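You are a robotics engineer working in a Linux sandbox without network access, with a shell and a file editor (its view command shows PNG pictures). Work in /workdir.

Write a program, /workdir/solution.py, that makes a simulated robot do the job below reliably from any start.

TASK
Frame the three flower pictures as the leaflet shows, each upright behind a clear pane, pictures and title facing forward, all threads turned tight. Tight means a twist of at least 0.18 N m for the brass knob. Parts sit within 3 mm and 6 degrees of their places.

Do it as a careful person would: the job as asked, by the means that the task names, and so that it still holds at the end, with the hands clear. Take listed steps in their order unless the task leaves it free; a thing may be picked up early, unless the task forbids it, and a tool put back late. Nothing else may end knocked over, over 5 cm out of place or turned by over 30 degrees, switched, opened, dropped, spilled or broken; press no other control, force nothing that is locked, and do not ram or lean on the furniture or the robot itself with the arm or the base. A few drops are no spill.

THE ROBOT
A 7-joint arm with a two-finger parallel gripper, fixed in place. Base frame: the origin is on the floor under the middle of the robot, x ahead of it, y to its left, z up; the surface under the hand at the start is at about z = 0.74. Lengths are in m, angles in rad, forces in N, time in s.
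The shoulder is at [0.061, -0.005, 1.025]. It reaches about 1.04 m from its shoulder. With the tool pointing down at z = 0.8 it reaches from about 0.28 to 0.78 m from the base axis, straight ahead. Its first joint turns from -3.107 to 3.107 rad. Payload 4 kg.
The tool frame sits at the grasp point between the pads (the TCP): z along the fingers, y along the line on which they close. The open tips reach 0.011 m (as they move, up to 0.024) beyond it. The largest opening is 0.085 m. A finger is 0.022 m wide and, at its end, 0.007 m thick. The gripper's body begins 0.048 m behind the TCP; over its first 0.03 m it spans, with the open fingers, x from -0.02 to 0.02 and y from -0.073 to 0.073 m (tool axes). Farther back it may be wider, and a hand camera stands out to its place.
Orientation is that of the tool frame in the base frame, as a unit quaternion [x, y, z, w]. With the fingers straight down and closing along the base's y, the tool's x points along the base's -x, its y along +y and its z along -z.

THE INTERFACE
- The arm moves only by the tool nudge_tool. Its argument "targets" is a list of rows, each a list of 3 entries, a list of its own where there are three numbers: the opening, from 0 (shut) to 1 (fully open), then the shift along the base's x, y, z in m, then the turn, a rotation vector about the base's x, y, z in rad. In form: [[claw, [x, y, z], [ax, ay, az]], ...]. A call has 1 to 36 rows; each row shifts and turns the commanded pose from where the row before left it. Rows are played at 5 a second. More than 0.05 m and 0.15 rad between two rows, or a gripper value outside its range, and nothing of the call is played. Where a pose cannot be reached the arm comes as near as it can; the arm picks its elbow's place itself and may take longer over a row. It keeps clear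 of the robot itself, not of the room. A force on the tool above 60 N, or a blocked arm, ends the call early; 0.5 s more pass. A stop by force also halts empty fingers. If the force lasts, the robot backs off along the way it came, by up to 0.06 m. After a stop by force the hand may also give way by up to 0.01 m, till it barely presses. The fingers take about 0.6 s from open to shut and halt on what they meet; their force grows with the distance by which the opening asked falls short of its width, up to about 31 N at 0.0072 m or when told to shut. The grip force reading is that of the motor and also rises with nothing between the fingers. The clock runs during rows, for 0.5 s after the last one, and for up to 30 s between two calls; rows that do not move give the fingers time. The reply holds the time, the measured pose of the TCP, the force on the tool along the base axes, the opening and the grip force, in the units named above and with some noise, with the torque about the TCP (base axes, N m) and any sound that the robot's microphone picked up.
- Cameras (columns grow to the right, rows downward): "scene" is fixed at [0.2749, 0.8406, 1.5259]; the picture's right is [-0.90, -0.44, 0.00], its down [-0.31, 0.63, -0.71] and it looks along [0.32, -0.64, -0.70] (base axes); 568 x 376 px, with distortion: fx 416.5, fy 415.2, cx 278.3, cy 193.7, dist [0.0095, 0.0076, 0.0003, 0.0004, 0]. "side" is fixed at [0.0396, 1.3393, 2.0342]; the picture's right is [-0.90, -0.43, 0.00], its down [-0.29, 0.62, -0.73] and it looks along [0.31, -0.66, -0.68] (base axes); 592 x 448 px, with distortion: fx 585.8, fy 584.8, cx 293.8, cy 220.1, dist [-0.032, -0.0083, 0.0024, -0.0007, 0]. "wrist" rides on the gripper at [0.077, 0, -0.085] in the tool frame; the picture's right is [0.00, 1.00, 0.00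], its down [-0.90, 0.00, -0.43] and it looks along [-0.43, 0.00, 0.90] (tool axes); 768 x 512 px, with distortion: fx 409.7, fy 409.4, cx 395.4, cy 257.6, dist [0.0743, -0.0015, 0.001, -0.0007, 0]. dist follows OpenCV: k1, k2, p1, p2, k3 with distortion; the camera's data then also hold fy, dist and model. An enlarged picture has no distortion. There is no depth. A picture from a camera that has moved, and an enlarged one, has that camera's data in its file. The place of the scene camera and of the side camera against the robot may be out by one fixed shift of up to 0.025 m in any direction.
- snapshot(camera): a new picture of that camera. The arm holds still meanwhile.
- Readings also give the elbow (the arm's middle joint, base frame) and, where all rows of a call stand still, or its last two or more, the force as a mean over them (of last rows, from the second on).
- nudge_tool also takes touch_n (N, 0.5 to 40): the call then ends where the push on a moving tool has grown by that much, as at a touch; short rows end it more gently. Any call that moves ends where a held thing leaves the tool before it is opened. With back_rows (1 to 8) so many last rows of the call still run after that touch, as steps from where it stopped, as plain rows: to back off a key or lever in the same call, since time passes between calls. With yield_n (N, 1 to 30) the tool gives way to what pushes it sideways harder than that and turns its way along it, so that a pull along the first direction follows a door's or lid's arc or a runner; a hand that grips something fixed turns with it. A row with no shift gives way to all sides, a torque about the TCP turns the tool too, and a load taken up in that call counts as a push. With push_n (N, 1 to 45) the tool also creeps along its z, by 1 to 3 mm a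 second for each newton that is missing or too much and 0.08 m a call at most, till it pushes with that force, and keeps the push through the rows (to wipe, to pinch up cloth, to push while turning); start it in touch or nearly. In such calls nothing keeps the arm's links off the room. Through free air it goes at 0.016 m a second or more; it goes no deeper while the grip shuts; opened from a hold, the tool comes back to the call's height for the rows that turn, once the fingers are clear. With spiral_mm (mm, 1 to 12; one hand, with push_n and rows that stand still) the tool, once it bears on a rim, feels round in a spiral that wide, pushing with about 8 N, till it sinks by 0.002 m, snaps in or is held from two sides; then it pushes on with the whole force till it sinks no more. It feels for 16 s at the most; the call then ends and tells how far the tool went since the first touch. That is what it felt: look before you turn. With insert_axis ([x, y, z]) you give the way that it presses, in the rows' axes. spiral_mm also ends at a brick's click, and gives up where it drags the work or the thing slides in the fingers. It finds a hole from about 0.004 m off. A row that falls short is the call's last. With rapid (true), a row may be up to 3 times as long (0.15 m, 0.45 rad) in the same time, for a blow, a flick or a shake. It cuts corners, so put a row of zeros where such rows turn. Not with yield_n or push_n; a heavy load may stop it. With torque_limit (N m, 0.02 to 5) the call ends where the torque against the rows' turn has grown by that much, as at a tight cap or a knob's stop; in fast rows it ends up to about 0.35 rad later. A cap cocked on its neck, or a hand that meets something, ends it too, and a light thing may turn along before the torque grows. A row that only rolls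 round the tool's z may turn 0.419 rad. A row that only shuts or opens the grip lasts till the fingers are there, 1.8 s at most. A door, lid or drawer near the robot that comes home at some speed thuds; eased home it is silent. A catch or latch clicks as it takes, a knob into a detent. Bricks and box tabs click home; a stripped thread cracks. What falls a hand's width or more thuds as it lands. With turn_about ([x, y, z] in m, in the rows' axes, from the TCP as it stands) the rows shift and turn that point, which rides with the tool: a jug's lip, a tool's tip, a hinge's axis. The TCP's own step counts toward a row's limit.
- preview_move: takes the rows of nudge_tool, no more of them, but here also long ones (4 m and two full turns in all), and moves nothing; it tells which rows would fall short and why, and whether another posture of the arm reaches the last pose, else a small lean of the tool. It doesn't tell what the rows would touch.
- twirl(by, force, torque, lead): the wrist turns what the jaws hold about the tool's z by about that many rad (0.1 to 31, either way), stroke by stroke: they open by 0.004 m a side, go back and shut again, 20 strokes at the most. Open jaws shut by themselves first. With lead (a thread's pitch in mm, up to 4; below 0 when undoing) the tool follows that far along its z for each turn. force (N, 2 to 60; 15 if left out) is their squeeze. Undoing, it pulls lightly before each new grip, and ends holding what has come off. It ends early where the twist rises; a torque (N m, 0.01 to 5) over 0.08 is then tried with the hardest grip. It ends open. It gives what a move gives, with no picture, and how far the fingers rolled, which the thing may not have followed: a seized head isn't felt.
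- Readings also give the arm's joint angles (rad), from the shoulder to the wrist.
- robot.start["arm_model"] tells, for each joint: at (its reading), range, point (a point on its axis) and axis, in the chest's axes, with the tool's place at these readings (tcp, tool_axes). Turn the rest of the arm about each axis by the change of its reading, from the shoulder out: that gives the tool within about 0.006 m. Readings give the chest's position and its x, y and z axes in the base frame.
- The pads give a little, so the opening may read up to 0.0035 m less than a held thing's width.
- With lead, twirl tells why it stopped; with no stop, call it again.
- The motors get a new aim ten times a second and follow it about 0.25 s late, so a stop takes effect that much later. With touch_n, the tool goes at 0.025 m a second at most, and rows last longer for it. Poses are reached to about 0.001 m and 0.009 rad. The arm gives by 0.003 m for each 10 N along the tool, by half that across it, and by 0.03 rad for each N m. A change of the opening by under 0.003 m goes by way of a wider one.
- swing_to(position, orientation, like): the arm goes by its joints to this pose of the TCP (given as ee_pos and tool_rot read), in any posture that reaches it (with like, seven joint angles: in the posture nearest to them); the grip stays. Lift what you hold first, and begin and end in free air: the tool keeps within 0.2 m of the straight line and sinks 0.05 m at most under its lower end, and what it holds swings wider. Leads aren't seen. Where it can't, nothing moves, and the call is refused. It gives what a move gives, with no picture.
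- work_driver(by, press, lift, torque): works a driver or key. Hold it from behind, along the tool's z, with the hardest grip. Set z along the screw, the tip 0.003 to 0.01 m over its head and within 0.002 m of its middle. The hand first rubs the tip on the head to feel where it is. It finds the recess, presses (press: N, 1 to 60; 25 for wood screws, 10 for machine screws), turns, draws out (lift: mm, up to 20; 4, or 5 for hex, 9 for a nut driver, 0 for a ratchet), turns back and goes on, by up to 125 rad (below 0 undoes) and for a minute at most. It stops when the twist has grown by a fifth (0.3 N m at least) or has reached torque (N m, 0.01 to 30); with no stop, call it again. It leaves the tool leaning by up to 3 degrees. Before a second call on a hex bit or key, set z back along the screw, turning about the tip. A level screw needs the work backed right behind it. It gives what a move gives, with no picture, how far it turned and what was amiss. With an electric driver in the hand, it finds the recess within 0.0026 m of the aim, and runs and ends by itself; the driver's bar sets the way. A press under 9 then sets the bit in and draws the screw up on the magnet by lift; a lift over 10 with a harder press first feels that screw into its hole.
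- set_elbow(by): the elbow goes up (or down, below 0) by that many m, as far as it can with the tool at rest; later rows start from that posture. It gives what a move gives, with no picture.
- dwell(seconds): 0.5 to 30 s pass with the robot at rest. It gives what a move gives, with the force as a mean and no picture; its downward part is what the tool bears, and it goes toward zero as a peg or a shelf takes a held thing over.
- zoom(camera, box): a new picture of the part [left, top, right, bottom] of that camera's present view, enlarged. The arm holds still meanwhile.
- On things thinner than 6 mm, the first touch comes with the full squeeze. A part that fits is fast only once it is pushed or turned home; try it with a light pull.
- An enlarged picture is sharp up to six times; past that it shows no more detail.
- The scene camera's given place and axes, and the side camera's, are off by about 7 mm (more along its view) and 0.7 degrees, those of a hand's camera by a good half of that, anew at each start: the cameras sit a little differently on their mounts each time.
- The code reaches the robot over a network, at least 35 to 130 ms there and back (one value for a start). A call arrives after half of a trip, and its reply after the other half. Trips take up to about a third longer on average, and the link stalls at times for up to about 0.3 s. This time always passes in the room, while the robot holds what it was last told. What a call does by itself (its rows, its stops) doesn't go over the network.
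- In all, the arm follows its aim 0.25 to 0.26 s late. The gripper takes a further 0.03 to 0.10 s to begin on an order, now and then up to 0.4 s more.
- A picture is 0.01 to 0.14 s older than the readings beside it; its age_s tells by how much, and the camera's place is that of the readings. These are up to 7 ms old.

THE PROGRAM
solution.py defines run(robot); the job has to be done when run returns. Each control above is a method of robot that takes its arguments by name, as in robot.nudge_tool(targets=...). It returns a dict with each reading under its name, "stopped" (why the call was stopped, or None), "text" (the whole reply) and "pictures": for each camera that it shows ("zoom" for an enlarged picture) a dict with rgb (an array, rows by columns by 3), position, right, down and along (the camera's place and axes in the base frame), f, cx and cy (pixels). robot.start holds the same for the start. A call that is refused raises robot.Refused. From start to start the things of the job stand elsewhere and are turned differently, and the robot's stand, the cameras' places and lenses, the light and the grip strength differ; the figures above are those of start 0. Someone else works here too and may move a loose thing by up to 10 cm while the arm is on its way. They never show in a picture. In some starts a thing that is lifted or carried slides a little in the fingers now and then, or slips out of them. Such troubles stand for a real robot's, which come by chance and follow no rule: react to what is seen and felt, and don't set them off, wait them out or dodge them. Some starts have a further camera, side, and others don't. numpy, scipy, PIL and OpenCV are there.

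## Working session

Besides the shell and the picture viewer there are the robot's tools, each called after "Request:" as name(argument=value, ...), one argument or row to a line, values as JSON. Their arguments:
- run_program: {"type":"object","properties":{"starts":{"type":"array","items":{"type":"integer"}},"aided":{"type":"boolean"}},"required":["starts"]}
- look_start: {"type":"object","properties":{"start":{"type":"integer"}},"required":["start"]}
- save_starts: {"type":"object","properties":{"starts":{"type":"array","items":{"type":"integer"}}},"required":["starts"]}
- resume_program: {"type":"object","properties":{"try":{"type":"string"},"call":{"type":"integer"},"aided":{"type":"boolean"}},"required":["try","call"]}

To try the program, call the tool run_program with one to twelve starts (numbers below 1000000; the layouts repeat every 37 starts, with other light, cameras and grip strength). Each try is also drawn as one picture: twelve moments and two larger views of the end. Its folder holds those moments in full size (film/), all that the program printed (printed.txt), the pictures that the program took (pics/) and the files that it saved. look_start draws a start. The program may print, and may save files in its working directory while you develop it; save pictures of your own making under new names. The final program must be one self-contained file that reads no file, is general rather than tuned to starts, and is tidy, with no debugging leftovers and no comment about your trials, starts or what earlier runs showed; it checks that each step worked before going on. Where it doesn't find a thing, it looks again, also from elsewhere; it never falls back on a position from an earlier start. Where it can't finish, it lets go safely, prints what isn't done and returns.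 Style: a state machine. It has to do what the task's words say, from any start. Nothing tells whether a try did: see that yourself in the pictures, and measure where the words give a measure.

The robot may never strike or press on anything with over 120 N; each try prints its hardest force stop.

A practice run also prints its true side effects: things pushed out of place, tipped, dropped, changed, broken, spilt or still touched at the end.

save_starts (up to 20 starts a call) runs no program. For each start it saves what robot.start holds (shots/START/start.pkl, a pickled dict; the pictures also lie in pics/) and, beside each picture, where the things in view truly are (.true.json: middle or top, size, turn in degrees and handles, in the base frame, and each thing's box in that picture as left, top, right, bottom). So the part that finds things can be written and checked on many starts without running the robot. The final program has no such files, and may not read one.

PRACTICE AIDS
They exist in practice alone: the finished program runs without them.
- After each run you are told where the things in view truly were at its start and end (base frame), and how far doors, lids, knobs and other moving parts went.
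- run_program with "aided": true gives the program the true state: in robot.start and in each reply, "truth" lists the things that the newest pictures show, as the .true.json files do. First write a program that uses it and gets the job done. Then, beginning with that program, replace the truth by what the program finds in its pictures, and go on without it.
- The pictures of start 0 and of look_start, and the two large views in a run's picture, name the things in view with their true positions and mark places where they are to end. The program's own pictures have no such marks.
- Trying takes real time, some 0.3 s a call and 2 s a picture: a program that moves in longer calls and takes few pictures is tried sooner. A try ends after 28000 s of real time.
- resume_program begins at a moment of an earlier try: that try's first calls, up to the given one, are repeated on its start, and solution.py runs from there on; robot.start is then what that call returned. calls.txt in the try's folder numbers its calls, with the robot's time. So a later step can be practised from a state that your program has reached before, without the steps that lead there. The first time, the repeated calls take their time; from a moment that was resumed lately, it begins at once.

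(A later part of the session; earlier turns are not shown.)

View /workdir/pics/m.png

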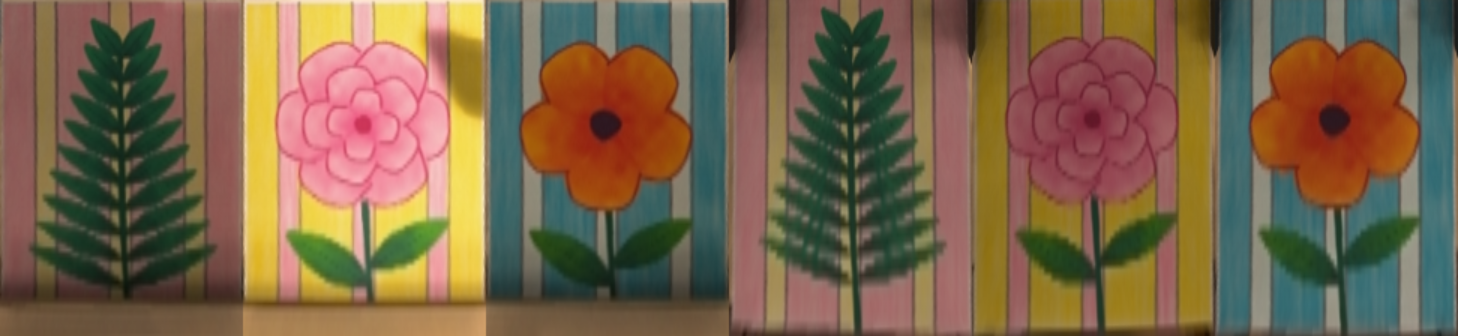

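```bash
cd /workdir && ls -la && wc -l src/*.py dev/*.py && cat src/a_geometry.py src/b_shapes.py
```

```text
total 172
drwxr-xr-x  8 agent agent  4096 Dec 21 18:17 .
drwxr-xr-x 22 root  root   4096 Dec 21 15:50 ..
-rw-r--r--  1 agent agent   231 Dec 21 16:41 build.py
drwxr-xr-x  2 agent agent  4096 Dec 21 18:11 dev
drwxr-xr-x  2 agent agent  4096 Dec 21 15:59 pics
drwxr-xr-x 16 agent agent  4096 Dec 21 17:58 runs
drwxr-xr-x 22 agent agent  4096 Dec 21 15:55 shots
-rw-r--r--  1 agent agent 53545 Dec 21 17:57 solution.py
drwxr-xr-x  2 agent agent  4096 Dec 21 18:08 src
drwxr-xr-x  3 agent agent  4096 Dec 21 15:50 start0
-rw-r--r--  1 agent agent   530 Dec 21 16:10 t1.py
-rw-r--r--  1 agent agent  1117 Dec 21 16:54 t10.py
-rw-r--r--  1 agent agent  2960 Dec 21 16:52 t11.py
-rw-r--r--  1 agent agent   544 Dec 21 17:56 t12.py
-rw-r--r--  1 agent agent   459 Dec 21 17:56 t13.py
-rw-r--r--  1 agent agent   565 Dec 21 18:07 t14.py
-rw-r--r--  1 agent agent   460 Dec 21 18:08 t15.py
-rw-r--r--  1 agent agent  1282 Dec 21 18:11 t16.py
-rw-r--r--  1 agent agent  1180 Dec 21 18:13 t17.py
-rw-r--r--  1 agent agent  1764 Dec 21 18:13 t18.py
-rw-r--r--  1 agent agent   696 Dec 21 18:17 t19.py
-rw-r--r--  1 agent agent  1186 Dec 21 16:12 t2.py
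-rw-r--r--  1 agent agent  1472 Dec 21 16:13 t3.py
-rw-r--r--  1 agent agent  2779 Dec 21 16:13 t4.py
-rw-r--r--  1 agent agent  1142 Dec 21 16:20 t5.py
-rw-r--r--  1 agent agent  2956 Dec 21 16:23 t6.py
-rw-r--r--  1 agent agent   433 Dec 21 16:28 t7.py
-rw-r--r--  1 agent agent  2136 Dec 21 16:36 t8.py
-rw-r--r--  1 agent agent   182 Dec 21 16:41 t9.py
  168 src/a_geometry.py
  168 src/b_shapes.py
  146 src/c_vision.py
  184 src/d_arm.py
  115 src/e_plan.py
   52 src/f_find.py
  183 src/g_job.py
   93 dev/base.py
   22 dev/e1.py
   29 dev/e2.py
   28 dev/e3.py
   25 dev/e4.py
   16 dev/fake.py
   94 dev/geo.py
   38 dev/harness.py
   67 dev/k1.py
   38 dev/k2.py
   43 dev/lib.py
   11 dev/mont.py
   29 dev/run1.py
   15 dev/truth.py
 1564 total
"""Builds the standing frame: posts, pictures, panes, top rail, knobs and title plate.

Poses are 4 x 4 matrices in the base frame unless said otherwise. The fixture's frame has its
origin on the framing board under the middle of the row of rods, x to the back, y to the left and
z up. A part's frame has these same axes when the part sits in its place.
"""
import functools
import itertools
from dataclasses import dataclass, field

import cv2
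import numpy as np
from scipy.spatial.transform import Rotation

X, Y, Z = np.eye(3)


# ---------------------------------------------------------------------------------- poses

def unit(v):
    return v / np.maximum(np.linalg.norm(v, axis=-1, keepdims=True), 1e-12)


def pose(position=(0, 0, 0), rotation=None):
    matrix = np.eye(4)
    matrix[:3, 3] = position
    if rotation is not None:
        matrix[:3, :3] = rotation
    return matrix


def rotation_of(vector):
    return cv2.Rodrigues(np.asarray(vector, float))[0]


def turn(axis, degrees):
    return pose(rotation=rotation_of(np.radians(degrees) * axis))


def twist(six):
    return pose(six[:3], rotation_of(six[3:]))


def inverse(a):
    return pose(-a[:3, :3].T @ a[:3, 3], a[:3, :3].T)


def apply(a, points):
    return points @ a[:3, :3].T + a[:3, 3]


def shifted(a, by):
    return pose(a[:3, 3] + by, a[:3, :3])


def turn_between(a, b):
    return Rotation.from_matrix(b[:3, :3] @ a[:3, :3].T).as_rotvec()


def distance(a, b):
    return float(np.linalg.norm(b[:3, 3] - a[:3, 3]))


def angle(a, b):
    return float(np.linalg.norm(turn_between(a, b)))


# ---------------------------------------------------------------------------------- boxes

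@dataclass
class Boxes:
    """Oriented boxes: middles (n, 3), axes in columns (n, 3, 3) and half sizes (n, 3)."""
    middle: np.ndarray
    axes: np.ndarray
    half: np.ndarray

    @staticmethod
    def spanning(*spans):
        """From (x0, x1, y0, y1, z0, z1) for each box."""
        s = np.array(spans, float).reshape(-1, 3, 2)
        return Boxes(s.mean(2), np.tile(np.eye(3), (len(s), 1, 1)), np.abs(s[..., 1] - s[..., 0]) / 2)

    @staticmethod
    def of_size(size):
        return Boxes(np.zeros((1, 3)), np.eye(3)[None], np.array([size]) / 2)

    def __add__(self, other):
        return Boxes(np.vstack([self.middle, other.middle]), np.vstack([self.axes, other.axes]),
                     np.vstack([self.half, other.half]))

    def __getitem__(self, which):
        return Boxes(self.middle[which], self.axes[which], self.half[which])

    def at(self, poses):
        """The boxes moved to a pose, or to each of several."""
        a = np.reshape(poses, (-1, 1, 4, 4))
        middle = (a[..., :3, :3] @ self.middle[..., None])[..., 0] + a[..., :3, 3]
        return Boxes(middle.reshape(-1, 3), (a[..., :3, :3] @ self.axes).reshape(-1, 3, 3), np.tile(self.half, (len(a), 1)))

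    def grown(self, by):
        return Boxes(self.middle, self.axes, np.maximum(self.half + by, 1e-4))

    def corners(self):
        signs = np.array(list(itertools.product((-1, 1), repeat=3)))
        return self.middle[:, None] + np.einsum("nij,nkj->nki", self.axes, signs * self.half[:, None])

    def hide(self, eye, points):
        """Which points lie behind or inside a box, seen from the eye."""
        hidden = np.zeros(len(points), bool)
        for middle, axes, half in zip(self.middle, self.axes, self.half):
            start, ray = (eye - middle) @ axes, (points - eye) @ axes + 1e-12
            near, far = (-half - start) / ray, (half - start) / ray
            enter, leave = np.minimum(near, far).max(1), np.maximum(near, far).min(1)
            hidden |= (enter < leave) & (enter < 1) & (enter > 0)
        return hidden

    def gap(self, other, most=0.03):
        """The least gap to other boxes, up to most, by separating axes; below 0 where they overlap."""
        offset = other.middle[None] - self.middle[:, None]
        mine, theirs = (np.einsum("nij,nj->ni", np.abs(b.axes), b.half) for b in (self, other))
        i, j = np.nonzero((np.abs(offset) - mine[:, None] - theirs).max(2) < most)
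        if len(i) == 0:
            return most
        a, b = self.axes[i].transpose(0, 2, 1), other.axes[j].transpose(0, 2, 1)
        across = a[:, :, None, [1, 2, 0]] * b[:, None, :, [2, 0, 1]] - a[:, :, None, [2, 0, 1]] * b[:, None, :, [1, 2, 0]]
        axes = np.concatenate([a, b, unit(across.reshape(-1, 9, 3) + 1e-9)], 1)
        apart = np.abs(axes @ offset[i, j][..., None]) - np.abs(axes @ self.axes[i]) @ self.half[i][..., None] \
            - np.abs(axes @ other.axes[j]) @ other.half[j][..., None]
        return min(most, float(apart.max(1).min()))

    def clear_of(self, other, margin):
        return self.gap(other, margin) >= margin


NO_BOXES = Boxes.spanning()


# ---------------------------------------------------------------------------------- outlines
# An outline has one row for each point: place (3), tangent (3) and the radius by which a round
# surface stands off that place, to the left or the right as seen.

def line(a, b, step=0.004, radius=0.0):
    a, b = np.array(a, float), np.array(b, float)
    count = max(2, round(np.linalg.norm(b - a) / step))
    points = a + (np.arange(count)[:, None] + 0.5) / count * (b - a)
    return np.c_[points, np.tile(unit(b - a), (count, 1)), np.full(count, radius)]


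def circle(middle, radius, count=16):
    t = np.arange(count) * 2 * np.pi / count
    return np.c_[middle + radius * np.c_[np.cos(t), np.sin(t), 0 * t], -np.sin(t), np.cos(t), 0 * t, 0 * t]


def rectangle(x0, x1, y0, y1, z, step=0.004):
    corners = [(x0, y0, z), (x1, y0, z), (x1, y1, z), (x0, y1, z)]
    return np.vstack([line(corners[i - 1], corners[i], step) for i in range(4)])


def cuboid(size, step=0.004):
    x, y, z = np.array(size) / 2
    return np.vstack([rectangle(-x, x, -y, y, s * z, step) for s in (-1, 1)]
                     + [line((s * x, t * y, -z), (s * x, t * y, z), step) for s in (-1, 1) for t in (-1, 1)])


def cylinder(x, y, z0, z1, radius, step=0.004):
    return np.vstack([line((x, y, z0), (x, y, z1), step, s * radius) for s in (-1, 1)])


# ---------------------------------------------------------------------------------- the hand

FULL_OPENING = 0.085
CAMERA = pose((0.0769, 0, -0.0845), np.column_stack([Y, unit(np.array([-0.902, 0, -0.431])),
                                                   unit(np.array([-0.431, 0, 0.902]))]))


def tip_reach(opening):
    """How far the finger tips stand beyond the TCP."""
    return np.sqrt(0.05715 ** 2 - (opening / 2 - 0.005) ** 2) - 0.0321


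@functools.lru_cache(64)
def hand(opening, spare=0.0):
    """The gripper with its camera, in the tool frame, with room to spare round all but the finger tips."""
    tip, half, fingers, links = tip_reach(opening), opening / 2, [], []
    for s in (-1, 1):
        fingers += [(-0.011, 0.011, s * half, s * (half + 0.0075), tip - 0.038, tip),
                    (-0.009, 0.009, s * half, s * (half + 0.0155), tip - 0.040, tip - 0.005)]
        links += [(-0.020, 0.020, s * (half + 0.001 + spare), s * (half + 0.034), tip - 0.070, tip - 0.036)]
    knuckle = 0.062 + 0.165 * opening
    return Boxes.spanning(*fingers) + Boxes.spanning(
        *links, (-0.020, 0.020, -knuckle, knuckle, -0.100, -0.047),
        (-0.038, 0.038, -0.038, 0.038, -0.260, -0.075),
        (-0.055, -0.031, -0.017, 0.017, -0.124, -0.084),
        (0.066, 0.099, -0.022, 0.022, -0.137, -0.087),
        (0.000, 0.079, -0.045, 0.045, -0.173, -0.137),
        (-0.055, 0.055, -0.055, 0.055, -0.370, -0.260)).grown(spare)


def finger_outline(opening):
    """The edges of the pads that the wrist camera sees, in the tool frame."""
    tip, half, lines = tip_reach(opening), opening / 2, []
    for s in (-1, 1):
        inner, outer = s * (half + 0.0015), s * (half + 0.0068)
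        lines += [line((0.011, y, tip - 0.036), (0.011, y, tip - 0.008), 0.003) for y in (inner, outer)]
        lines += [line((x, inner + s * 0.001, z), (x, outer - s * 0.001, z), 0.0008)
                  for x, z in ((0.011, tip - 0.038), (0.0095, tip - 0.0015))]
        lines += [line((-0.011, s * half, tip - 0.02), (-0.011, s * half, tip - 0.006), 0.003),
                  line((-0.006, s * half, tip), (0.006, s * half, tip), 0.003)]
    return np.vstack(lines)


# ---------------------------------------------------------------------------------- the fixture

@dataclass(eq=False)
class Shape:
    outline: np.ndarray
    solid: Boxes


BOARD = (-0.230, 0.110, -0.410, 0.410)
TABLE_LEVEL = -0.012
FOOT = (-0.0498, 0.0338, -0.1695, 0.1695)
ROD_Y, ROD_TOP, PIN_Y, PIN_TOP, ROD_RADIUS = 0.144, 0.158, 0.048, 0.090, 0.003
RODS = [(s * y, top) for s in (-1, 1) for y, top in ((ROD_Y, ROD_TOP), (PIN_Y, PIN_TOP))]
PICTURE_STANDS = [(-0.18, 0.27), (-0.07, 0.34), (0.04, 0.26)]
PANE_STANDS = [(-0.04, -0.29), (0.015, -0.29), (0.07, -0.29)]
PLATE_STAND = (-0.18, 0.10)
SLOT_X = -0.038
FITTINGS = ([(s * 0.0157, s * 0.020, -0.16, 0.16, 0.02, 0.0257) for s in (-1, 1)]
            + [(SLOT_X - 0.006, SLOT_X + 0.006, -0.04, 0.04, 0.02, 0.026)]
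            + [(x - 0.008, x + 0.008, y - 0.045, y + 0.045, 0, 0.014) for x, y in PICTURE_STANDS + PANE_STANDS]
            + [(x - 0.008, x + 0.008, y - 0.040, y + 0.040, 0, 0.007) for x, y in [PLATE_STAND]])
GROUND = Boxes.spanning((-0.8, 0.8, -1, 1, -0.1, TABLE_LEVEL), (*BOARD, TABLE_LEVEL, 0))
FURNITURE = Boxes.spanning((*FOOT, 0, 0.02), *FITTINGS,
                           *[(-ROD_RADIUS, ROD_RADIUS, y - ROD_RADIUS, y + ROD_RADIUS, 0, top) for y, top in RODS])
ROUGH_FIXTURE = Shape(np.vstack([rectangle(*FOOT, 0.019), rectangle(*BOARD, -0.0003, 0.01)]
                                + [cylinder(0, y, 0.03, top - 0.01, ROD_RADIUS) for y, top in RODS]),
                      Boxes.spanning((*FOOT, 0, 0.0188)))
FIXTURE = Shape(np.vstack([ROUGH_FIXTURE.outline] + [rectangle(*span[:4], span[5]) for span in FITTINGS]
                          + [circle(np.array([0, y, top]), 0.002, 8) for y, top in RODS]), ROUGH_FIXTURE.solid)


# ---------------------------------------------------------------------------------- the parts

HALF_TURNS = [pose(), turn(Z, 180), turn(Y, 180), turn(X, 180)]


@dataclass(eq=False)
class Grasp:
    tool: np.ndarray        # the tool's pose in the part's frame
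    width: float
    tilt: float             # degrees between the fingers and the part's down, above 0 with the camera on top
    cost: float


@dataclass(eq=False)
class Kind(Shape):
    name: str
    size: np.ndarray
    grasps: list
    tilts: tuple            # pairs of tilt and cost for setting the part in; low where the camera sees its lower end
    alike: list             # the turns that leave the part as it is
    rests: list             # the turns in which it can be put down for a new grip
    fall: float = 0.0       # how far it may slide into its place when let go

    def tilt_cost(self, grasp):
        return np.interp(grasp.tilt, *zip(*self.tilts), left=np.inf, right=np.inf)


def grasps_across(closing, width, points, depths=((0.007, 0.0), (0.003, 0.5))):
    """Grasps all round a closing axis: the pads reach by each depth beyond each point. Both come with a cost."""
    grasps = []
    for degrees, side in itertools.product(range(-180, 180, 5), (1, -1)):
        rotation = turn(side * closing, degrees)[:3, :3] @ np.column_stack([np.cross(Z, side * closing),
                                                                            side * closing, -Z])
        tilt = round(np.degrees(np.arctan2(rotation[2, 0], -rotation[2, 2])))
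        for (point, cost), (depth, extra) in itertools.product(points, depths):
            tool = pose(point - (tip_reach(width) - depth) * rotation[:, 2], rotation)
            grasps.append(Grasp(tool, width, tilt, cost + extra))
    return grasps


def block(name, size, grasps, tilts, alike, rests=(), marks=(), fall=0.0):
    return Kind(np.vstack([cuboid(size, 0.003), *marks]), Boxes.of_size(size), name, np.array(size), grasps,
                tilts, alike, list(rests), fall)


def sheet(name, size, alike, fall):
    """A thin upright part, held by its side edges near the top."""
    ends = (1, -1) if len(alike) > 1 else (1,)
    points = [(end * (size[2] / 2 - down) * Z, cost) for end in ends
              for down, cost in ((0.005, 0), (0.001, 0.4), (-0.002, 0.9))]
    tilts = ((-45, 1.2), (-15, 0.6), (0, 0.4), (15, 0.2), (25, 0.2), (35, 1.5), (50, 1.5), (55, 0.2), (60, 0), (70, 0.8))
    return block(name, size, grasps_across(Y, size[1], points, ((0.007, 0.0),)), tilts, alike, fall=fall)


POST_POINTS = [(z * Z, cost) for z, cost in ((0.042, 0), (0.02, 0.3), (0, 0.5), (-0.02, 0.3), (-0.042, 0))]
POST = block("post", (0.028, 0.022, 0.114),
             grasps_across(Y, 0.022, POST_POINTS) + grasps_across(X, 0.028, POST_POINTS),
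             ((-50, 1.5), (-20, 0.7), (0, 0.2), (15, 0.2), (25, 0.8), (45, 0.8), (55, 0), (65, 0), (75, 0.8), (90, 2)),
             HALF_TURNS, rests=[pose(), turn(X, 180)],
             marks=[line((s * 0.014, y, -0.054), (s * 0.014, y, 0.054)) for s in (-1, 1) for y in (-0.007, 0.007)]
             + [circle(s * 0.057 * Z, 0.0035) for s in (-1, 1)])
PICTURES = [sheet(name, (0.003, 0.081, 0.112), HALF_TURNS[:1], 0.055) for name in ("fern", "rose", "poppy")]
PANE = sheet("pane", (0.003, 0.081, 0.112), HALF_TURNS, 0.055)
PLATE = sheet("title plate", (0.003, 0.070, 0.022), HALF_TURNS[:1], 0.008)
RAIL = block("top rail", (0.032, 0.324, 0.014),
             grasps_across(X, 0.032, [((0, y, 0.003), 12 * abs(y)) for y in (0, -0.03, 0.03, -0.06, 0.06)],
                           ((0.006, 0.0), (0.002, 0.2), (-0.002, 0.4), (-0.005, 1.0))),
             ((-45, 3), (30, 3), (45, 1.5), (55, 0)), HALF_TURNS[:2], rests=[pose()],
             marks=[circle(np.array([0, s * ROD_Y, 0.007]), 0.0043) for s in (-1, 1)])
KNOB_TURNS = [turn(Z, degrees) for degrees in range(0, 360, 30)]
KNOB = Kind(np.vstack([circle(0.010 * Z, 0.0128, 24), circle(-0.002 * Z, 0.0128, 24)]),
            Boxes.spanning((-0.009, 0.009, -0.009, 0.009, -0.015, 0.015)), "knob", np.array([0.026, 0.026, 0.030]),
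            [], ((-45, 1), (0, 0), (45, 1)), KNOB_TURNS, [pose()])
KNOB.grasps = [Grasp(spin @ g.tool, g.width, g.tilt, g.cost) for spin in KNOB_TURNS[:6]
               for g in grasps_across(Y, 0.025, [(0.006 * Z, 0)])]


@dataclass(eq=False)
class Place:
    """Where a part goes, in the fixture's frame; entry is how far above it the part begins to engage."""
    kind: Kind
    pose: np.ndarray
    entry: float


BAYS = (0.096, 0.0, -0.096)     # from the viewer's left, in the order of PICTURES
PLACES = ([Place(POST, pose((0, y, 0.077)), top - 0.02) for y, top in sorted(RODS, reverse=True)]
          + [Place(kind, pose((0.0065, y, 0.076)), 0.114) for kind, y in zip(PICTURES, BAYS)]
          + [Place(PANE, pose((-0.0065, y, 0.076)), 0.114) for y in BAYS]
          + [Place(RAIL, pose((0, 0, 0.141)), ROD_TOP - 0.134)]
          + [Place(KNOB, pose((0, s * ROD_Y, 0.163)), ROD_TOP - 0.148) for s in (1, -1)]
          + [Place(PLATE, pose((SLOT_X, 0, 0.031)), 0.006)])
```

```bash
cd /workdir && cat src/c_vision.py src/d_arm.py
```

```text
# ---------------------------------------------------------------------------------- pictures

class View:
    """A picture with its camera. Views of one camera share the array with its mounting error."""

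    def __init__(self, picture, mount, opening=None):
        self.rgb = np.asarray(picture["rgb"])
        self.log = cv2.GaussianBlur(np.log(self.rgb.astype(np.float32) + 12), (0, 0), 0.7)
        self.given = pose(picture["position"], np.column_stack([picture[k] for k in ("right", "down", "along")]))
        self.focal = np.array([picture["f"], picture.get("fy", picture["f"])])
        self.centre = np.array([picture["cx"], picture["cy"]])
        self.dist = picture.get("dist", np.zeros(5))
        self.size = np.array(self.rgb.shape[1::-1])
        self.mount = mount
        self.opening = opening      # of the fingers in a picture of the wrist camera

    @property
    def tool(self):
        return self.given @ inverse(CAMERA)

    @property
    def hand(self):
        return NO_BOXES if self.opening is None else hand(self.opening, 0.002).grown(0.0003).at(self.tool)

    @property
    def pose(self):
        return self.given @ twist(self.mount)

    @property
    def eye(self):
        return self.pose[:3, 3]

    def pixels(self, local):
        """Where points given in the camera's frame show."""
        x, y = np.clip(local[:, :2] / np.maximum(local[:, 2:], 1e-3), -2, 2).T
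        k1, k2, p1, p2, k3 = self.dist
        r = x * x + y * y
        scale = 1 + r * (k1 + r * (k2 + r * k3))
        return self.centre + self.focal * np.c_[x * scale + 2 * p1 * x * y + p2 * (r + 2 * x * x),
                                                y * scale + 2 * p2 * x * y + p1 * (r + 2 * y * y)]

    def project(self, points):
        return self.pixels(apply(inverse(self.pose), points))

    def inside(self, pixels, border=4):
        return np.all((pixels > border) & (pixels < self.size - 1 - border), axis=1)

    def sees(self, points, boxes=NO_BOXES):
        seen = self.inside(self.project(points)) & ((points - self.eye) @ self.pose[:3, 2] > 0.02)
        seen[seen] = ~boxes.hide(self.eye, points[seen])
        return seen

    def cover(self, boxes):
        """The mask of the pixels that the boxes cover."""
        mask = np.zeros(self.rgb.shape[:2], np.uint8)
        for corners in boxes.corners():
            local = apply(inverse(self.pose), corners)
            if local[:, 2].min() > 0.005:
                cv2.fillConvexPoly(mask, cv2.convexHull(np.round(self.pixels(local)).astype(np.int32)), 1)
        return mask > 0

    def sample(self, image, pixels):
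        grid = pixels.astype(np.float32)
        return cv2.remap(image, grid[..., 0], grid[..., 1], cv2.INTER_LINEAR, borderMode=cv2.BORDER_REPLICATE)

    def edges_near(self, pixels, normals, reach):
        """For each pixel, how far along its normal the best edge lies, and how strong it is."""
        steps = np.arange(-np.ceil(reach) - 1, np.ceil(reach) + 1.1, 0.5)
        across = pixels[:, None] + steps[:, None] * normals[:, None]
        along = (normals[:, ::-1] * (1, -1))[:, None]
        profile = sum(self.sample(self.log, across + k * along) for k in range(-2, 3)) / 5
        slope = profile[:, 2:] - profile[:, :-2]
        grey = slope.mean(2, keepdims=True)
        strength = np.linalg.norm(grey + 2 * (slope - grey), axis=2)
        before, here, after = strength[:, :-2], strength[:, 1:-1], strength[:, 2:]
        merit = ((here > before) & (here >= after)) * here * np.exp(-(steps[2:-2] / reach) ** 2)
        best = (np.arange(len(pixels)), merit.argmax(1))
        before, here, after = before[best], here[best], after[best]
        offset = steps[2:-2][best[1]] + 0.25 * (before - after) / np.minimum(before - 2 * here + after, -1e-6)
        return offset, here * (merit[best] > 0)


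def visible_outline(view, outline, where, boxes):
    """The outline's points that the view shows, with their normals in the picture and their size of a pixel."""
    points, tangents = apply(where, outline[:, :3]), outline[:, 3:6] @ where[:3, :3].T
    side = np.cross(tangents, unit(points - view.eye))
    points = points + outline[:, 6:] * unit(side)
    seen = view.sees(points, boxes) & (np.linalg.norm(side, axis=1) > 0.12)
    points, tangents = points[seen], tangents[seen]
    pixels = view.project(points)
    normals = unit(view.project(points + 1e-4 * tangents) - pixels)[:, ::-1] * (1, -1)
    return points, pixels, normals, (points - view.eye) @ view.pose[:3, 2] / view.focal[0]


def fit_outline(shape, start, views, spread, reaches, others=NO_BOXES, frame=None, mount_spread=0.0):
    """Moves a shape till its outline lies on the edges in the views.

    spread: how far it may be from start, as three shifts and three turns in frame (its own if
    left out). reaches: how far edges are looked for, in m, round by round. With mount_spread the
    mounting error of the views' camera is fitted too. Gives the pose and the share of the visible
    outline that lies on an edge.
    """
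    frame = start if frame is None else frame
    mount = views[0].mount
    scale = np.r_[spread, np.broadcast_to(mount_spread, 6)]
    state, first_mount, share = np.zeros(12), mount.copy(), 0.0

    def placed():
        return frame @ twist(state[:6] * scale[:6]) @ inverse(frame) @ start

    for reach in reaches:
        where = placed()
        boxes = others + shape.solid.grown(-0.0004).at(where)
        rows, misses, limits, found = [], [], [], []
        sights = [(view, shape.outline, where, boxes + view.hand, 1) for view in views]
        if np.any(mount_spread):
            sights += [(view, finger_outline(view.opening), view.tool, NO_BOXES, 0)
                       for view in views if view.opening and view.opening > 0.02]
        for view, outline, at, blockers, moving in sights:
            points, pixels, normals, size = visible_outline(view, outline, at, blockers)
            if len(points) < 4:
                continue
            offset, strength = view.edges_near(pixels, normals, max(2.0, reach / np.median(size)))
            slope = np.column_stack([np.sum((view.project(points + 1e-5 * axis) - pixels) * normals, 1)
                                     for axis in (X, Y, Z)]) * size[:, None] / 1e-5
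            row = []
            for origin, sign in ((frame, moving), (view.pose, -1)):
                row += [sign * slope @ origin[:3, :3], sign * np.cross(points - origin[:3, 3], slope) @ origin[:3, :3]]
            rows.append(np.hstack(row) * scale)
            misses.append(offset * size)
            limits.append(np.maximum(size, 0.0005))
            found.append(strength > 0.035)
        if not rows:
            return where, 0.0
        rows, misses, limits, found = np.vstack(rows), np.hstack(misses), np.hstack(limits), np.hstack(found)
        step = np.zeros(12)
        for softness in np.geomspace(reach, reach / 4, 6):
            left = misses - rows @ step
            weight = found / (1 + (left / np.maximum(softness, 0.4 * limits)) ** 2) ** 2 / (2 * limits) ** 2
            step = np.linalg.solve(rows.T @ (rows * weight[:, None]) + np.eye(12), rows.T @ (weight * misses) - state)
        state += step
        mount[:] = first_mount + state[6:] * scale[6:]
        share = float(np.mean(found & (np.abs(misses - rows @ step) < 1.2 * limits)))
    return placed(), share


# ---------------------------------------------------------------------------------- the arm

FORWARD = np.diag([1.0, -1.0, -1.0])    # fingers down, the camera on the side away from the robot


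class Setback(Exception):
    """A step that did not work; the job looks again and tries anew."""


class Arm:
    def __init__(self, robot):
        self.robot = robot
        self.read(robot.start)
        self.claw = self.opening
        self.mount = np.zeros(6)
        self.offsets = []
        model, chest = robot.start["arm_model"], np.array(robot.start["chest position"])
        shoulder, elbow, wrist = (np.array(model["point"][i]) for i in (1, 3, 5))
        self.shoulder = chest + np.array([*model["point"][0][:2], shoulder[2]])
        self.upper_arm, self.forearm = np.linalg.norm(elbow - shoulder), np.linalg.norm(wrist - elbow)
        self.hand_length = np.linalg.norm(model["tcp"] - wrist)

    def read(self, reply):
        self.reply = reply
        self.pose = pose(reply["ee_pos"], Rotation.from_quat(reply["tool_rot"]).as_matrix())
        self.opening = float(np.clip(reply["opening"], 0, FULL_OPENING))
        return reply.get("stopped")

    def look(self):
        """A picture of the wrist camera, placed in the frame of the arm's own readings."""
        picture = self.robot.snapshot(camera="wrist")["pictures"]["wrist"]
        view = View(picture, self.mount, self.opening)
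        self.offsets.append(self.pose[:3, 3] - view.tool[:3, 3])
        view.given = shifted(view.given, np.median(self.offsets, axis=0))
        return view

    # What the arm can reach, judged by where its wrist has to be.

    def posture(self, tool):
        """The wrist's distance and bearing, the TCP's height, and the tool's lean (two angles) and roll from there."""
        wrist = tool[:3, 3] - self.hand_length * tool[:3, 2] - self.shoulder
        bearing = np.arctan2(wrist[1], wrist[0])
        local = rotation_of(-bearing * Z) @ tool[:3, :3] @ FORWARD
        lean = unit(np.array([-local[1, 2], local[0, 2], 0])) * np.arccos(np.clip(local[2, 2], -1, 1))
        rolled = rotation_of(-lean) @ local
        return np.array([np.hypot(*wrist[:2]), bearing, tool[2, 3], *lean[:2], np.arctan2(rolled[1, 0], rolled[0, 0])])

    def tool_at(self, posture):
        radius, bearing, height, *lean, roll = posture
        rotation = rotation_of(bearing * Z) @ rotation_of([*lean, 0]) @ rotation_of(roll * Z) @ FORWARD
        position = self.shoulder + radius * rotation_of(bearing * Z)[:, 0] + self.hand_length * rotation[:, 2]
        return pose((*position[:2], height), rotation)

    def strain(self, tools):
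        """For an array of poses: about 0 where they are easy, more near the arm's limits, endless beyond them."""
        wrist = tools[..., :3, 3] - self.hand_length * tools[..., :3, 2] - self.shoulder
        span, radius = np.linalg.norm(wrist, axis=-1), np.linalg.norm(wrist[..., :2], axis=-1)
        cosine = (span ** 2 + self.forearm ** 2 - self.upper_arm ** 2) / (2 * span * self.forearm)
        slope = (np.arctan2(wrist[..., 2], radius) - np.arccos(np.clip(cosine, -1, 1)))[..., None]
        outward = unit(wrist * (1, 1, 0))
        forearm = outward * np.cos(slope) + Z * np.sin(slope)
        bend = np.arccos(np.clip(np.sum(forearm * tools[..., :3, 2], -1), -1, 1))
        roll = np.arccos(np.clip(np.sum(tools[..., :3, 0] * unit(outward + Z), -1), -1, 1))
        longest = self.upper_arm + self.forearm
        margin = np.min([(span - 0.262) / 0.05, (longest - 0.012 - span) / 0.03, (radius - 0.22) / 0.05,
                         (1.92 - bend) / 0.3], axis=0)
        return np.where(margin > 0, np.clip(1 - margin, 0, 1) + 0.8 * np.clip(roll - 1.5, 0, None), np.inf)

    # Moves.

    def rows(self, poses, step=0.045, swing=0.14):
        rows, before = [], self.pose
        for after in poses:
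            shift, spin = after[:3, 3] - before[:3, 3], turn_between(before, after)
            count = int(max(1, np.ceil(np.linalg.norm(shift) / step), np.ceil(np.linalg.norm(spin) / swing)))
            rows += [self.row(shift / count, spin / count)] * count
            before = after
        return rows

    def row(self, shift=(0, 0, 0), spin=(0, 0, 0)):
        return [float(np.clip(self.claw / FULL_OPENING, 0, 1)), [float(v) for v in shift], [float(v) for v in spin]]

    def play(self, rows, **options):
        """Gives why the rows ended early, or None."""
        for first in range(0, len(rows), 36):
            stopped = self.read(self.robot.nudge_tool(targets=rows[first:first + 36], **options))
            if stopped:
                return stopped
        return None

    def can_follow(self, poses):
        picked = np.unique(np.linspace(0, len(poses) - 1, 36).round().astype(int))
        rows = self.rows([poses[i] for i in picked], step=4, swing=4)
        try:
            return "fall short" not in self.robot.preview_move(targets=rows)["text"]
        except self.robot.Refused:
            return False

    def move(self, *poses, step=0.045):
        """Through free air, along straight lines."""
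        stopped = self.play(self.rows(poses, step) + [self.row()])
        if stopped or distance(self.pose, poses[-1]) > 0.008 or angle(self.pose, poses[-1]) > 0.06:
            raise Setback(f"the arm did not get there ({stopped or 'out of reach'})")

    def aimed(self, tool, point):
        """The pose that puts a point of the tool frame where tool would; turns within the joints' play are left out."""
        if angle(self.pose, tool) > 0.012:
            return tool
        return shifted(self.pose, apply(tool, point) - apply(self.pose, point))

    def close_in(self, tool, back, stops, point=np.zeros(3)):
        """Comes towards tool from the direction back and aims anew at each stop, so that no joint has to reverse."""
        for stop in stops:
            self.move(self.aimed(shifted(tool, stop * back), point), step=0.02)

    def feel(self, tool, force, step, point=np.zeros(3)):
        """Goes slowly towards a pose, and tells whether it met something on the way."""
        return bool(self.play(self.rows([self.aimed(tool, point)], step), touch_n=force))

    def grip(self, opening):
        self.claw = opening
        self.play([self.row()] * 2)

    def raise_elbow(self):
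        if self.reply["elbow"][2] < self.shoulder[2] + 0.15:
            self.read(self.robot.set_elbow(by=0.25))

    def swing(self, tool):
        """Goes by the joints into the posture with the elbow up and the wrist unwound."""
        _, bearing, _, _, _, roll = self.posture(tool)
        like = [float(bearing), 0.4, 0.0, 1.6, 0.0, 1.0, float(roll)]
        try:
            stopped = self.read(self.robot.swing_to(position=tool[:3, 3].tolist(), like=like,
                                                    orientation=Rotation.from_matrix(tool[:3, :3]).as_quat().tolist()))
        except self.robot.Refused as refusal:
            stopped = str(refusal)
        if stopped:
            raise Setback(f"the arm did not swing round ({stopped})")

    def ways(self, start, goal, body, obstacles):
        """Free ways from start to goal, as lists of poses, the low ones first."""
        a, b = self.posture(start), self.posture(goal)
        margin = min(0.02, 0.7 * body.at(start).gap(obstacles), 0.7 * body.at(goal).gap(obstacles))
        margin = min(margin, 1.5 * margin - 0.0005)
        rolls = [roll for roll in b[5] + np.array([0, -2, 2]) * np.pi if abs(roll - a[5]) < 5.5]
        for b[5] in sorted(rolls, key=lambda roll: abs(roll - a[5]) + abs(roll)):
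            span = max(np.abs((b - a) * (22, 18, 0, 8, 8, 8)).max(), 1)
            for rise, pull in sorted(itertools.product((0, 0.03, 0.06, 0.1, 0.15, 0.22), (0, 0.06, -0.06, 0.14)),
                                     key=lambda bend: bend[0] + abs(bend[1])):
                s = np.linspace(0, 1, int(np.ceil(max(span + 45 * rise, 22 * abs(b[2] - a[2]) + 60 * rise))) + 2)[:, None]
                along = s * s * (3 - 2 * s) if rise else s
                path = a + (b - a) * along + 4 * s * (1 - s) * np.array([-pull, 0, rise, 0, 0, 0])
                halves = np.vstack([path, (path[1:] + path[:-1]) / 2])
                poses = np.array([self.tool_at(p) for p in halves[1:]])
                if np.isfinite(self.strain(poses)).all() and body.at(poses).clear_of(obstacles, margin):
                    yield list(poses[:len(path) - 1])
                    break

    def travel(self, goal, obstacles, load=NO_BOXES, then=()):
        """Goes to goal round the obstacles, in a posture from which the poses in then can be followed."""
        body = hand(max(self.claw, self.opening)) + load
        for rewound in (False, True):
            for way in self.ways(self.pose, goal, body, obstacles):
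                if self.can_follow([*way, *then]):
                    self.move(*way)
                    return self.raise_elbow()
            if not rewound:
                self.rewind(goal, body, obstacles)
        raise Setback("there is no way for the arm")

    def rewind(self, goal, body, obstacles):
        """Rises well above everything and swings into a fresh posture for the goal."""
        def aloft(tool):
            posture = self.posture(tool) * (0, 1, 0, 0.5, 0.5, 1)
            return self.tool_at(posture + (0.38, 0, self.shoulder[2] + 0.11, 0, 0, 0))

        way = next(self.ways(self.pose, aloft(self.pose), body, obstacles), None)
        if way is not None:
            self.play(self.rows(way))
        if self.pose[2, 3] < self.shoulder[2] + 0.05:
            raise Setback("the arm cannot rise")
        self.swing(aloft(goal))
```

```bash
cd /workdir && cat src/e_plan.py src/f_find.py
```

```text
# ---------------------------------------------------------------------------------- planning

STANDOFF = 0.07         # from here the hand looks at a part before it goes in
LIFT = 0.03
SPARE = 0.004
REGRASP_COST = 1.5


@dataclass(eq=False)
class Part:
    kind: Kind
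    pose: np.ndarray
    place: Place = None     # set once the part sits in it

    @property
    def solid(self):
        return self.kind.solid.at(self.pose)


@dataclass(eq=False)
class Transfer:
    """One pick and put: with the part seen as turned by alike, the hand takes it by grasp and brings it to target."""
    part: Part
    alike: np.ndarray
    grasp: Grasp
    target: np.ndarray
    place: Place            # None where the part is only put down for a new grip
    fall: float
    cost: float


def backed(tool, by):
    return tool @ pose(-by * Z)


def opened(grasp):
    return min(FULL_OPENING, grasp.width + 0.016)


class Planner:
    """Chooses grasps for one part among the given obstacles."""

    def __init__(self, arm, part, obstacles, barred=()):
        self.arm, self.part, self.kind, self.obstacles = arm, part, part.kind, obstacles
        self.grasps = [g for g in self.kind.grasps if g not in barred]
        self.tools = np.array([g.tool for g in self.grasps])
        self.costs = np.array([g.cost for g in self.grasps])
        self.checked = {}

    def strain(self, where, rise, among=slice(None)):
        tools = where @ self.tools[among]
        return np.max([self.arm.strain(t) for t in (tools, backed(tools, STANDOFF), pose(rise * Z) @ tools)], axis=0)

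    def room(self, where, index):
        """Whether the hand can come and go for this grasp."""
        key = (where.tobytes(), index)
        if key not in self.checked:
            grasp = self.grasps[index]
            tool, body = where @ grasp.tool, hand(opened(grasp), SPARE)
            poses = [backed(tool, by) for by in (0, 0.02, 0.045, STANDOFF)] + [shifted(tool, LIFT * Z)]
            self.checked[key] = (hand(grasp.width, SPARE).at(tool).clear_of(self.obstacles, 0.0012)
                                 and body.at(poses).clear_of(self.obstacles, 0.0012)
                                 and hand(opened(grasp), 0.001).at(grasp.tool).clear_of(self.kind.solid, 0.0012))
        return self.checked[key]

    def endings(self, place, target):
        """For each grasp that can set the part into its place: its index, its cost and the part's fall."""
        costs = self.costs + [self.kind.tilt_cost(g) for g in self.grasps] + self.strain(target, place.entry + 0.035)
        falls = np.arange(0, self.kind.fall + 0.001, 0.004)
        found = []
        for index in np.argsort(costs)[:np.isfinite(costs).sum()]:
            fall = next((f for f in falls if self.room(shifted(target, (f - 0.002) * Z), index)), None)
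            if fall is not None:
                found.append((index, costs[index] + 8 * fall, fall))
        return found

    def best(self, where, indices, costs):
        """The cheapest of these grasps with which the part can be taken from where: (cost, alike, rank)."""
        totals = np.array([costs + self.strain(where @ alike, LIFT, indices) for alike in self.kind.alike])
        for flat in np.argsort(totals, axis=None)[:np.isfinite(totals).sum()]:
            which, rank = np.unravel_index(flat, totals.shape)
            if self.room(where @ self.kind.alike[which], indices[rank]):
                return totals[which, rank], self.kind.alike[which], rank
        return np.inf, None, None

    def transfer(self, place, target, spots):
        """The next pick and put towards the place: straight there, or by way of one of the spots."""
        endings = self.endings(place, target)
        if not endings:
            return None
        indices, costs, falls = (np.array(column) for column in zip(*endings))
        cost, alike, rank = self.best(self.part.pose, indices, costs)
        chosen = None if alike is None else Transfer(self.part, alike, self.grasps[indices[rank]], target, place,
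                                                     falls[rank], cost)
        if cost < costs.min() + REGRASP_COST or not self.kind.rests:
            return chosen
        strains = self.strain(self.part.pose, LIFT)
        firsts = np.array([i for i in np.flatnonzero(np.isfinite(strains)) if self.room(self.part.pose, i)], int)
        if len(firsts) == 0:
            return chosen
        options = []
        for spot, extra in spots(self.kind):
            first = self.costs[firsts] + strains[firsts] + self.strain(spot, LIFT, firsts) + REGRASP_COST + extra
            second = min(np.min(costs + self.strain(spot @ alike, LIFT, indices)) for alike in self.kind.alike)
            options.append((first.min() + second, first, spot))
        for bound, first, spot in sorted(options, key=lambda option: option[0])[:60]:
            if bound >= cost - 0.1:
                break
            rank = next((r for r in np.argsort(first)[:np.isfinite(first).sum()] if self.room(spot, firsts[r])), None)
            total = np.inf if rank is None else first[rank] + self.best(spot, indices, costs)[0]
            if total < cost:
                cost, chosen = total, Transfer(self.part, pose(), self.grasps[firsts[rank]], spot, None, 0.0, total)
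        return chosen


# ---------------------------------------------------------------------------------- finding things

BOARD_LEVEL = 0.752     # about; the survey measures it
TINTS = np.array([[1 / 3, 1, 1], [1 / 3, 0, -2], [1 / 3, -1, 1]], np.float32)   # log RGB to light, warmth, purple


def plane(frame, height, middle, reach, cell):
    """A grid of points on a level plane: rows run along the frame's x and columns along its y."""
    xs, ys = (m + cell * np.arange(-round(r / cell), round(r / cell) + 1) for m, r in zip(middle, reach))
    return apply(frame, np.stack(np.broadcast_arrays(xs[:, None], ys, height), -1))


def tints_at(view, points, blockers=NO_BOXES):
    """The tints that a view shows at an array of points, and where it shows them."""
    pixels = view.project(points.reshape(-1, 3))
    seen = view.inside(pixels).reshape(points.shape[:-1])
    pixels = pixels.reshape(*points.shape[:-1], 2)
    seen &= view.sample(view.cover(view.hand.grown(0.002) + blockers).astype(np.uint8), pixels) == 0
    return view.sample(view.log, pixels) @ TINTS, seen & ((points - view.eye) @ view.pose[:3, 2] > 0)


def turned(image, degrees):
    """The map as it shows in a frame turned about its middle, and the way from there back to the map's cells."""
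    rows, columns = image.shape[:2]
    back = cv2.getRotationMatrix2D(((columns - 1) / 2, (rows - 1) / 2), degrees, 1)
    return cv2.warpAffine(image, back, (columns, rows), flags=cv2.INTER_LINEAR | cv2.WARP_INVERSE_MAP), back


def find_board(views, shoulder):
    """The fixture's rough pose and how well it matches: a warm board on a cool table, with a dark foot on it."""
    cell, middle = 0.008, np.array([(BOARD[0] + BOARD[1]) / 2, 0])
    x, y, _ = plane(pose(), 0, middle, (0.195, 0.435), cell).transpose(2, 0, 1)
    pattern = np.zeros((*x.shape, 3), np.float32)
    for (x0, x1, y0, y1), tint in ((BOARD, (0.3, 0.66, -0.13)), (FOOT, (-0.3, 0.5, 0.2))):
        pattern[(x > x0) & (x < x1) & (y > y0) & (y < y1)] = tint
    points = plane(pose(), BOARD_LEVEL, shoulder[:2] + (0.4, 0), (1.05, 1.05), cell)
    total, count = 0, 0
    for view in views:
        tints, seen = tints_at(view, points)
        total, count = total + tints * seen[..., None], count + seen[..., None]
    image = total / np.maximum(count, 1)
    image = (image - np.median(image[count[..., 0] > 0], axis=0)) * (count > 0)
    weights = np.array([0.4, 1, 2], np.float32)
    image, best = np.clip(image * weights, -0.7, 0.7).astype(np.float32), (0.0, None)
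    for degrees in range(0, 360, 2):
        view_of_map, back = turned(image, degrees)
        _, match, _, corner = cv2.minMaxLoc(cv2.matchTemplate(view_of_map, pattern * weights, cv2.TM_CCOEFF_NORMED))
        column, row = back @ (*(corner + (np.array(x.shape[::-1]) - 1) / 2), 1)
        fixture = shifted(turn(Z, degrees), points[0, 0] + (row * cell, column * cell, 0)) @ pose((*-middle, 0))
        if match > best[0] and apply(inverse(fixture), shoulder)[0] < BOARD[0]:
            best = (match, fixture)
    return best
```

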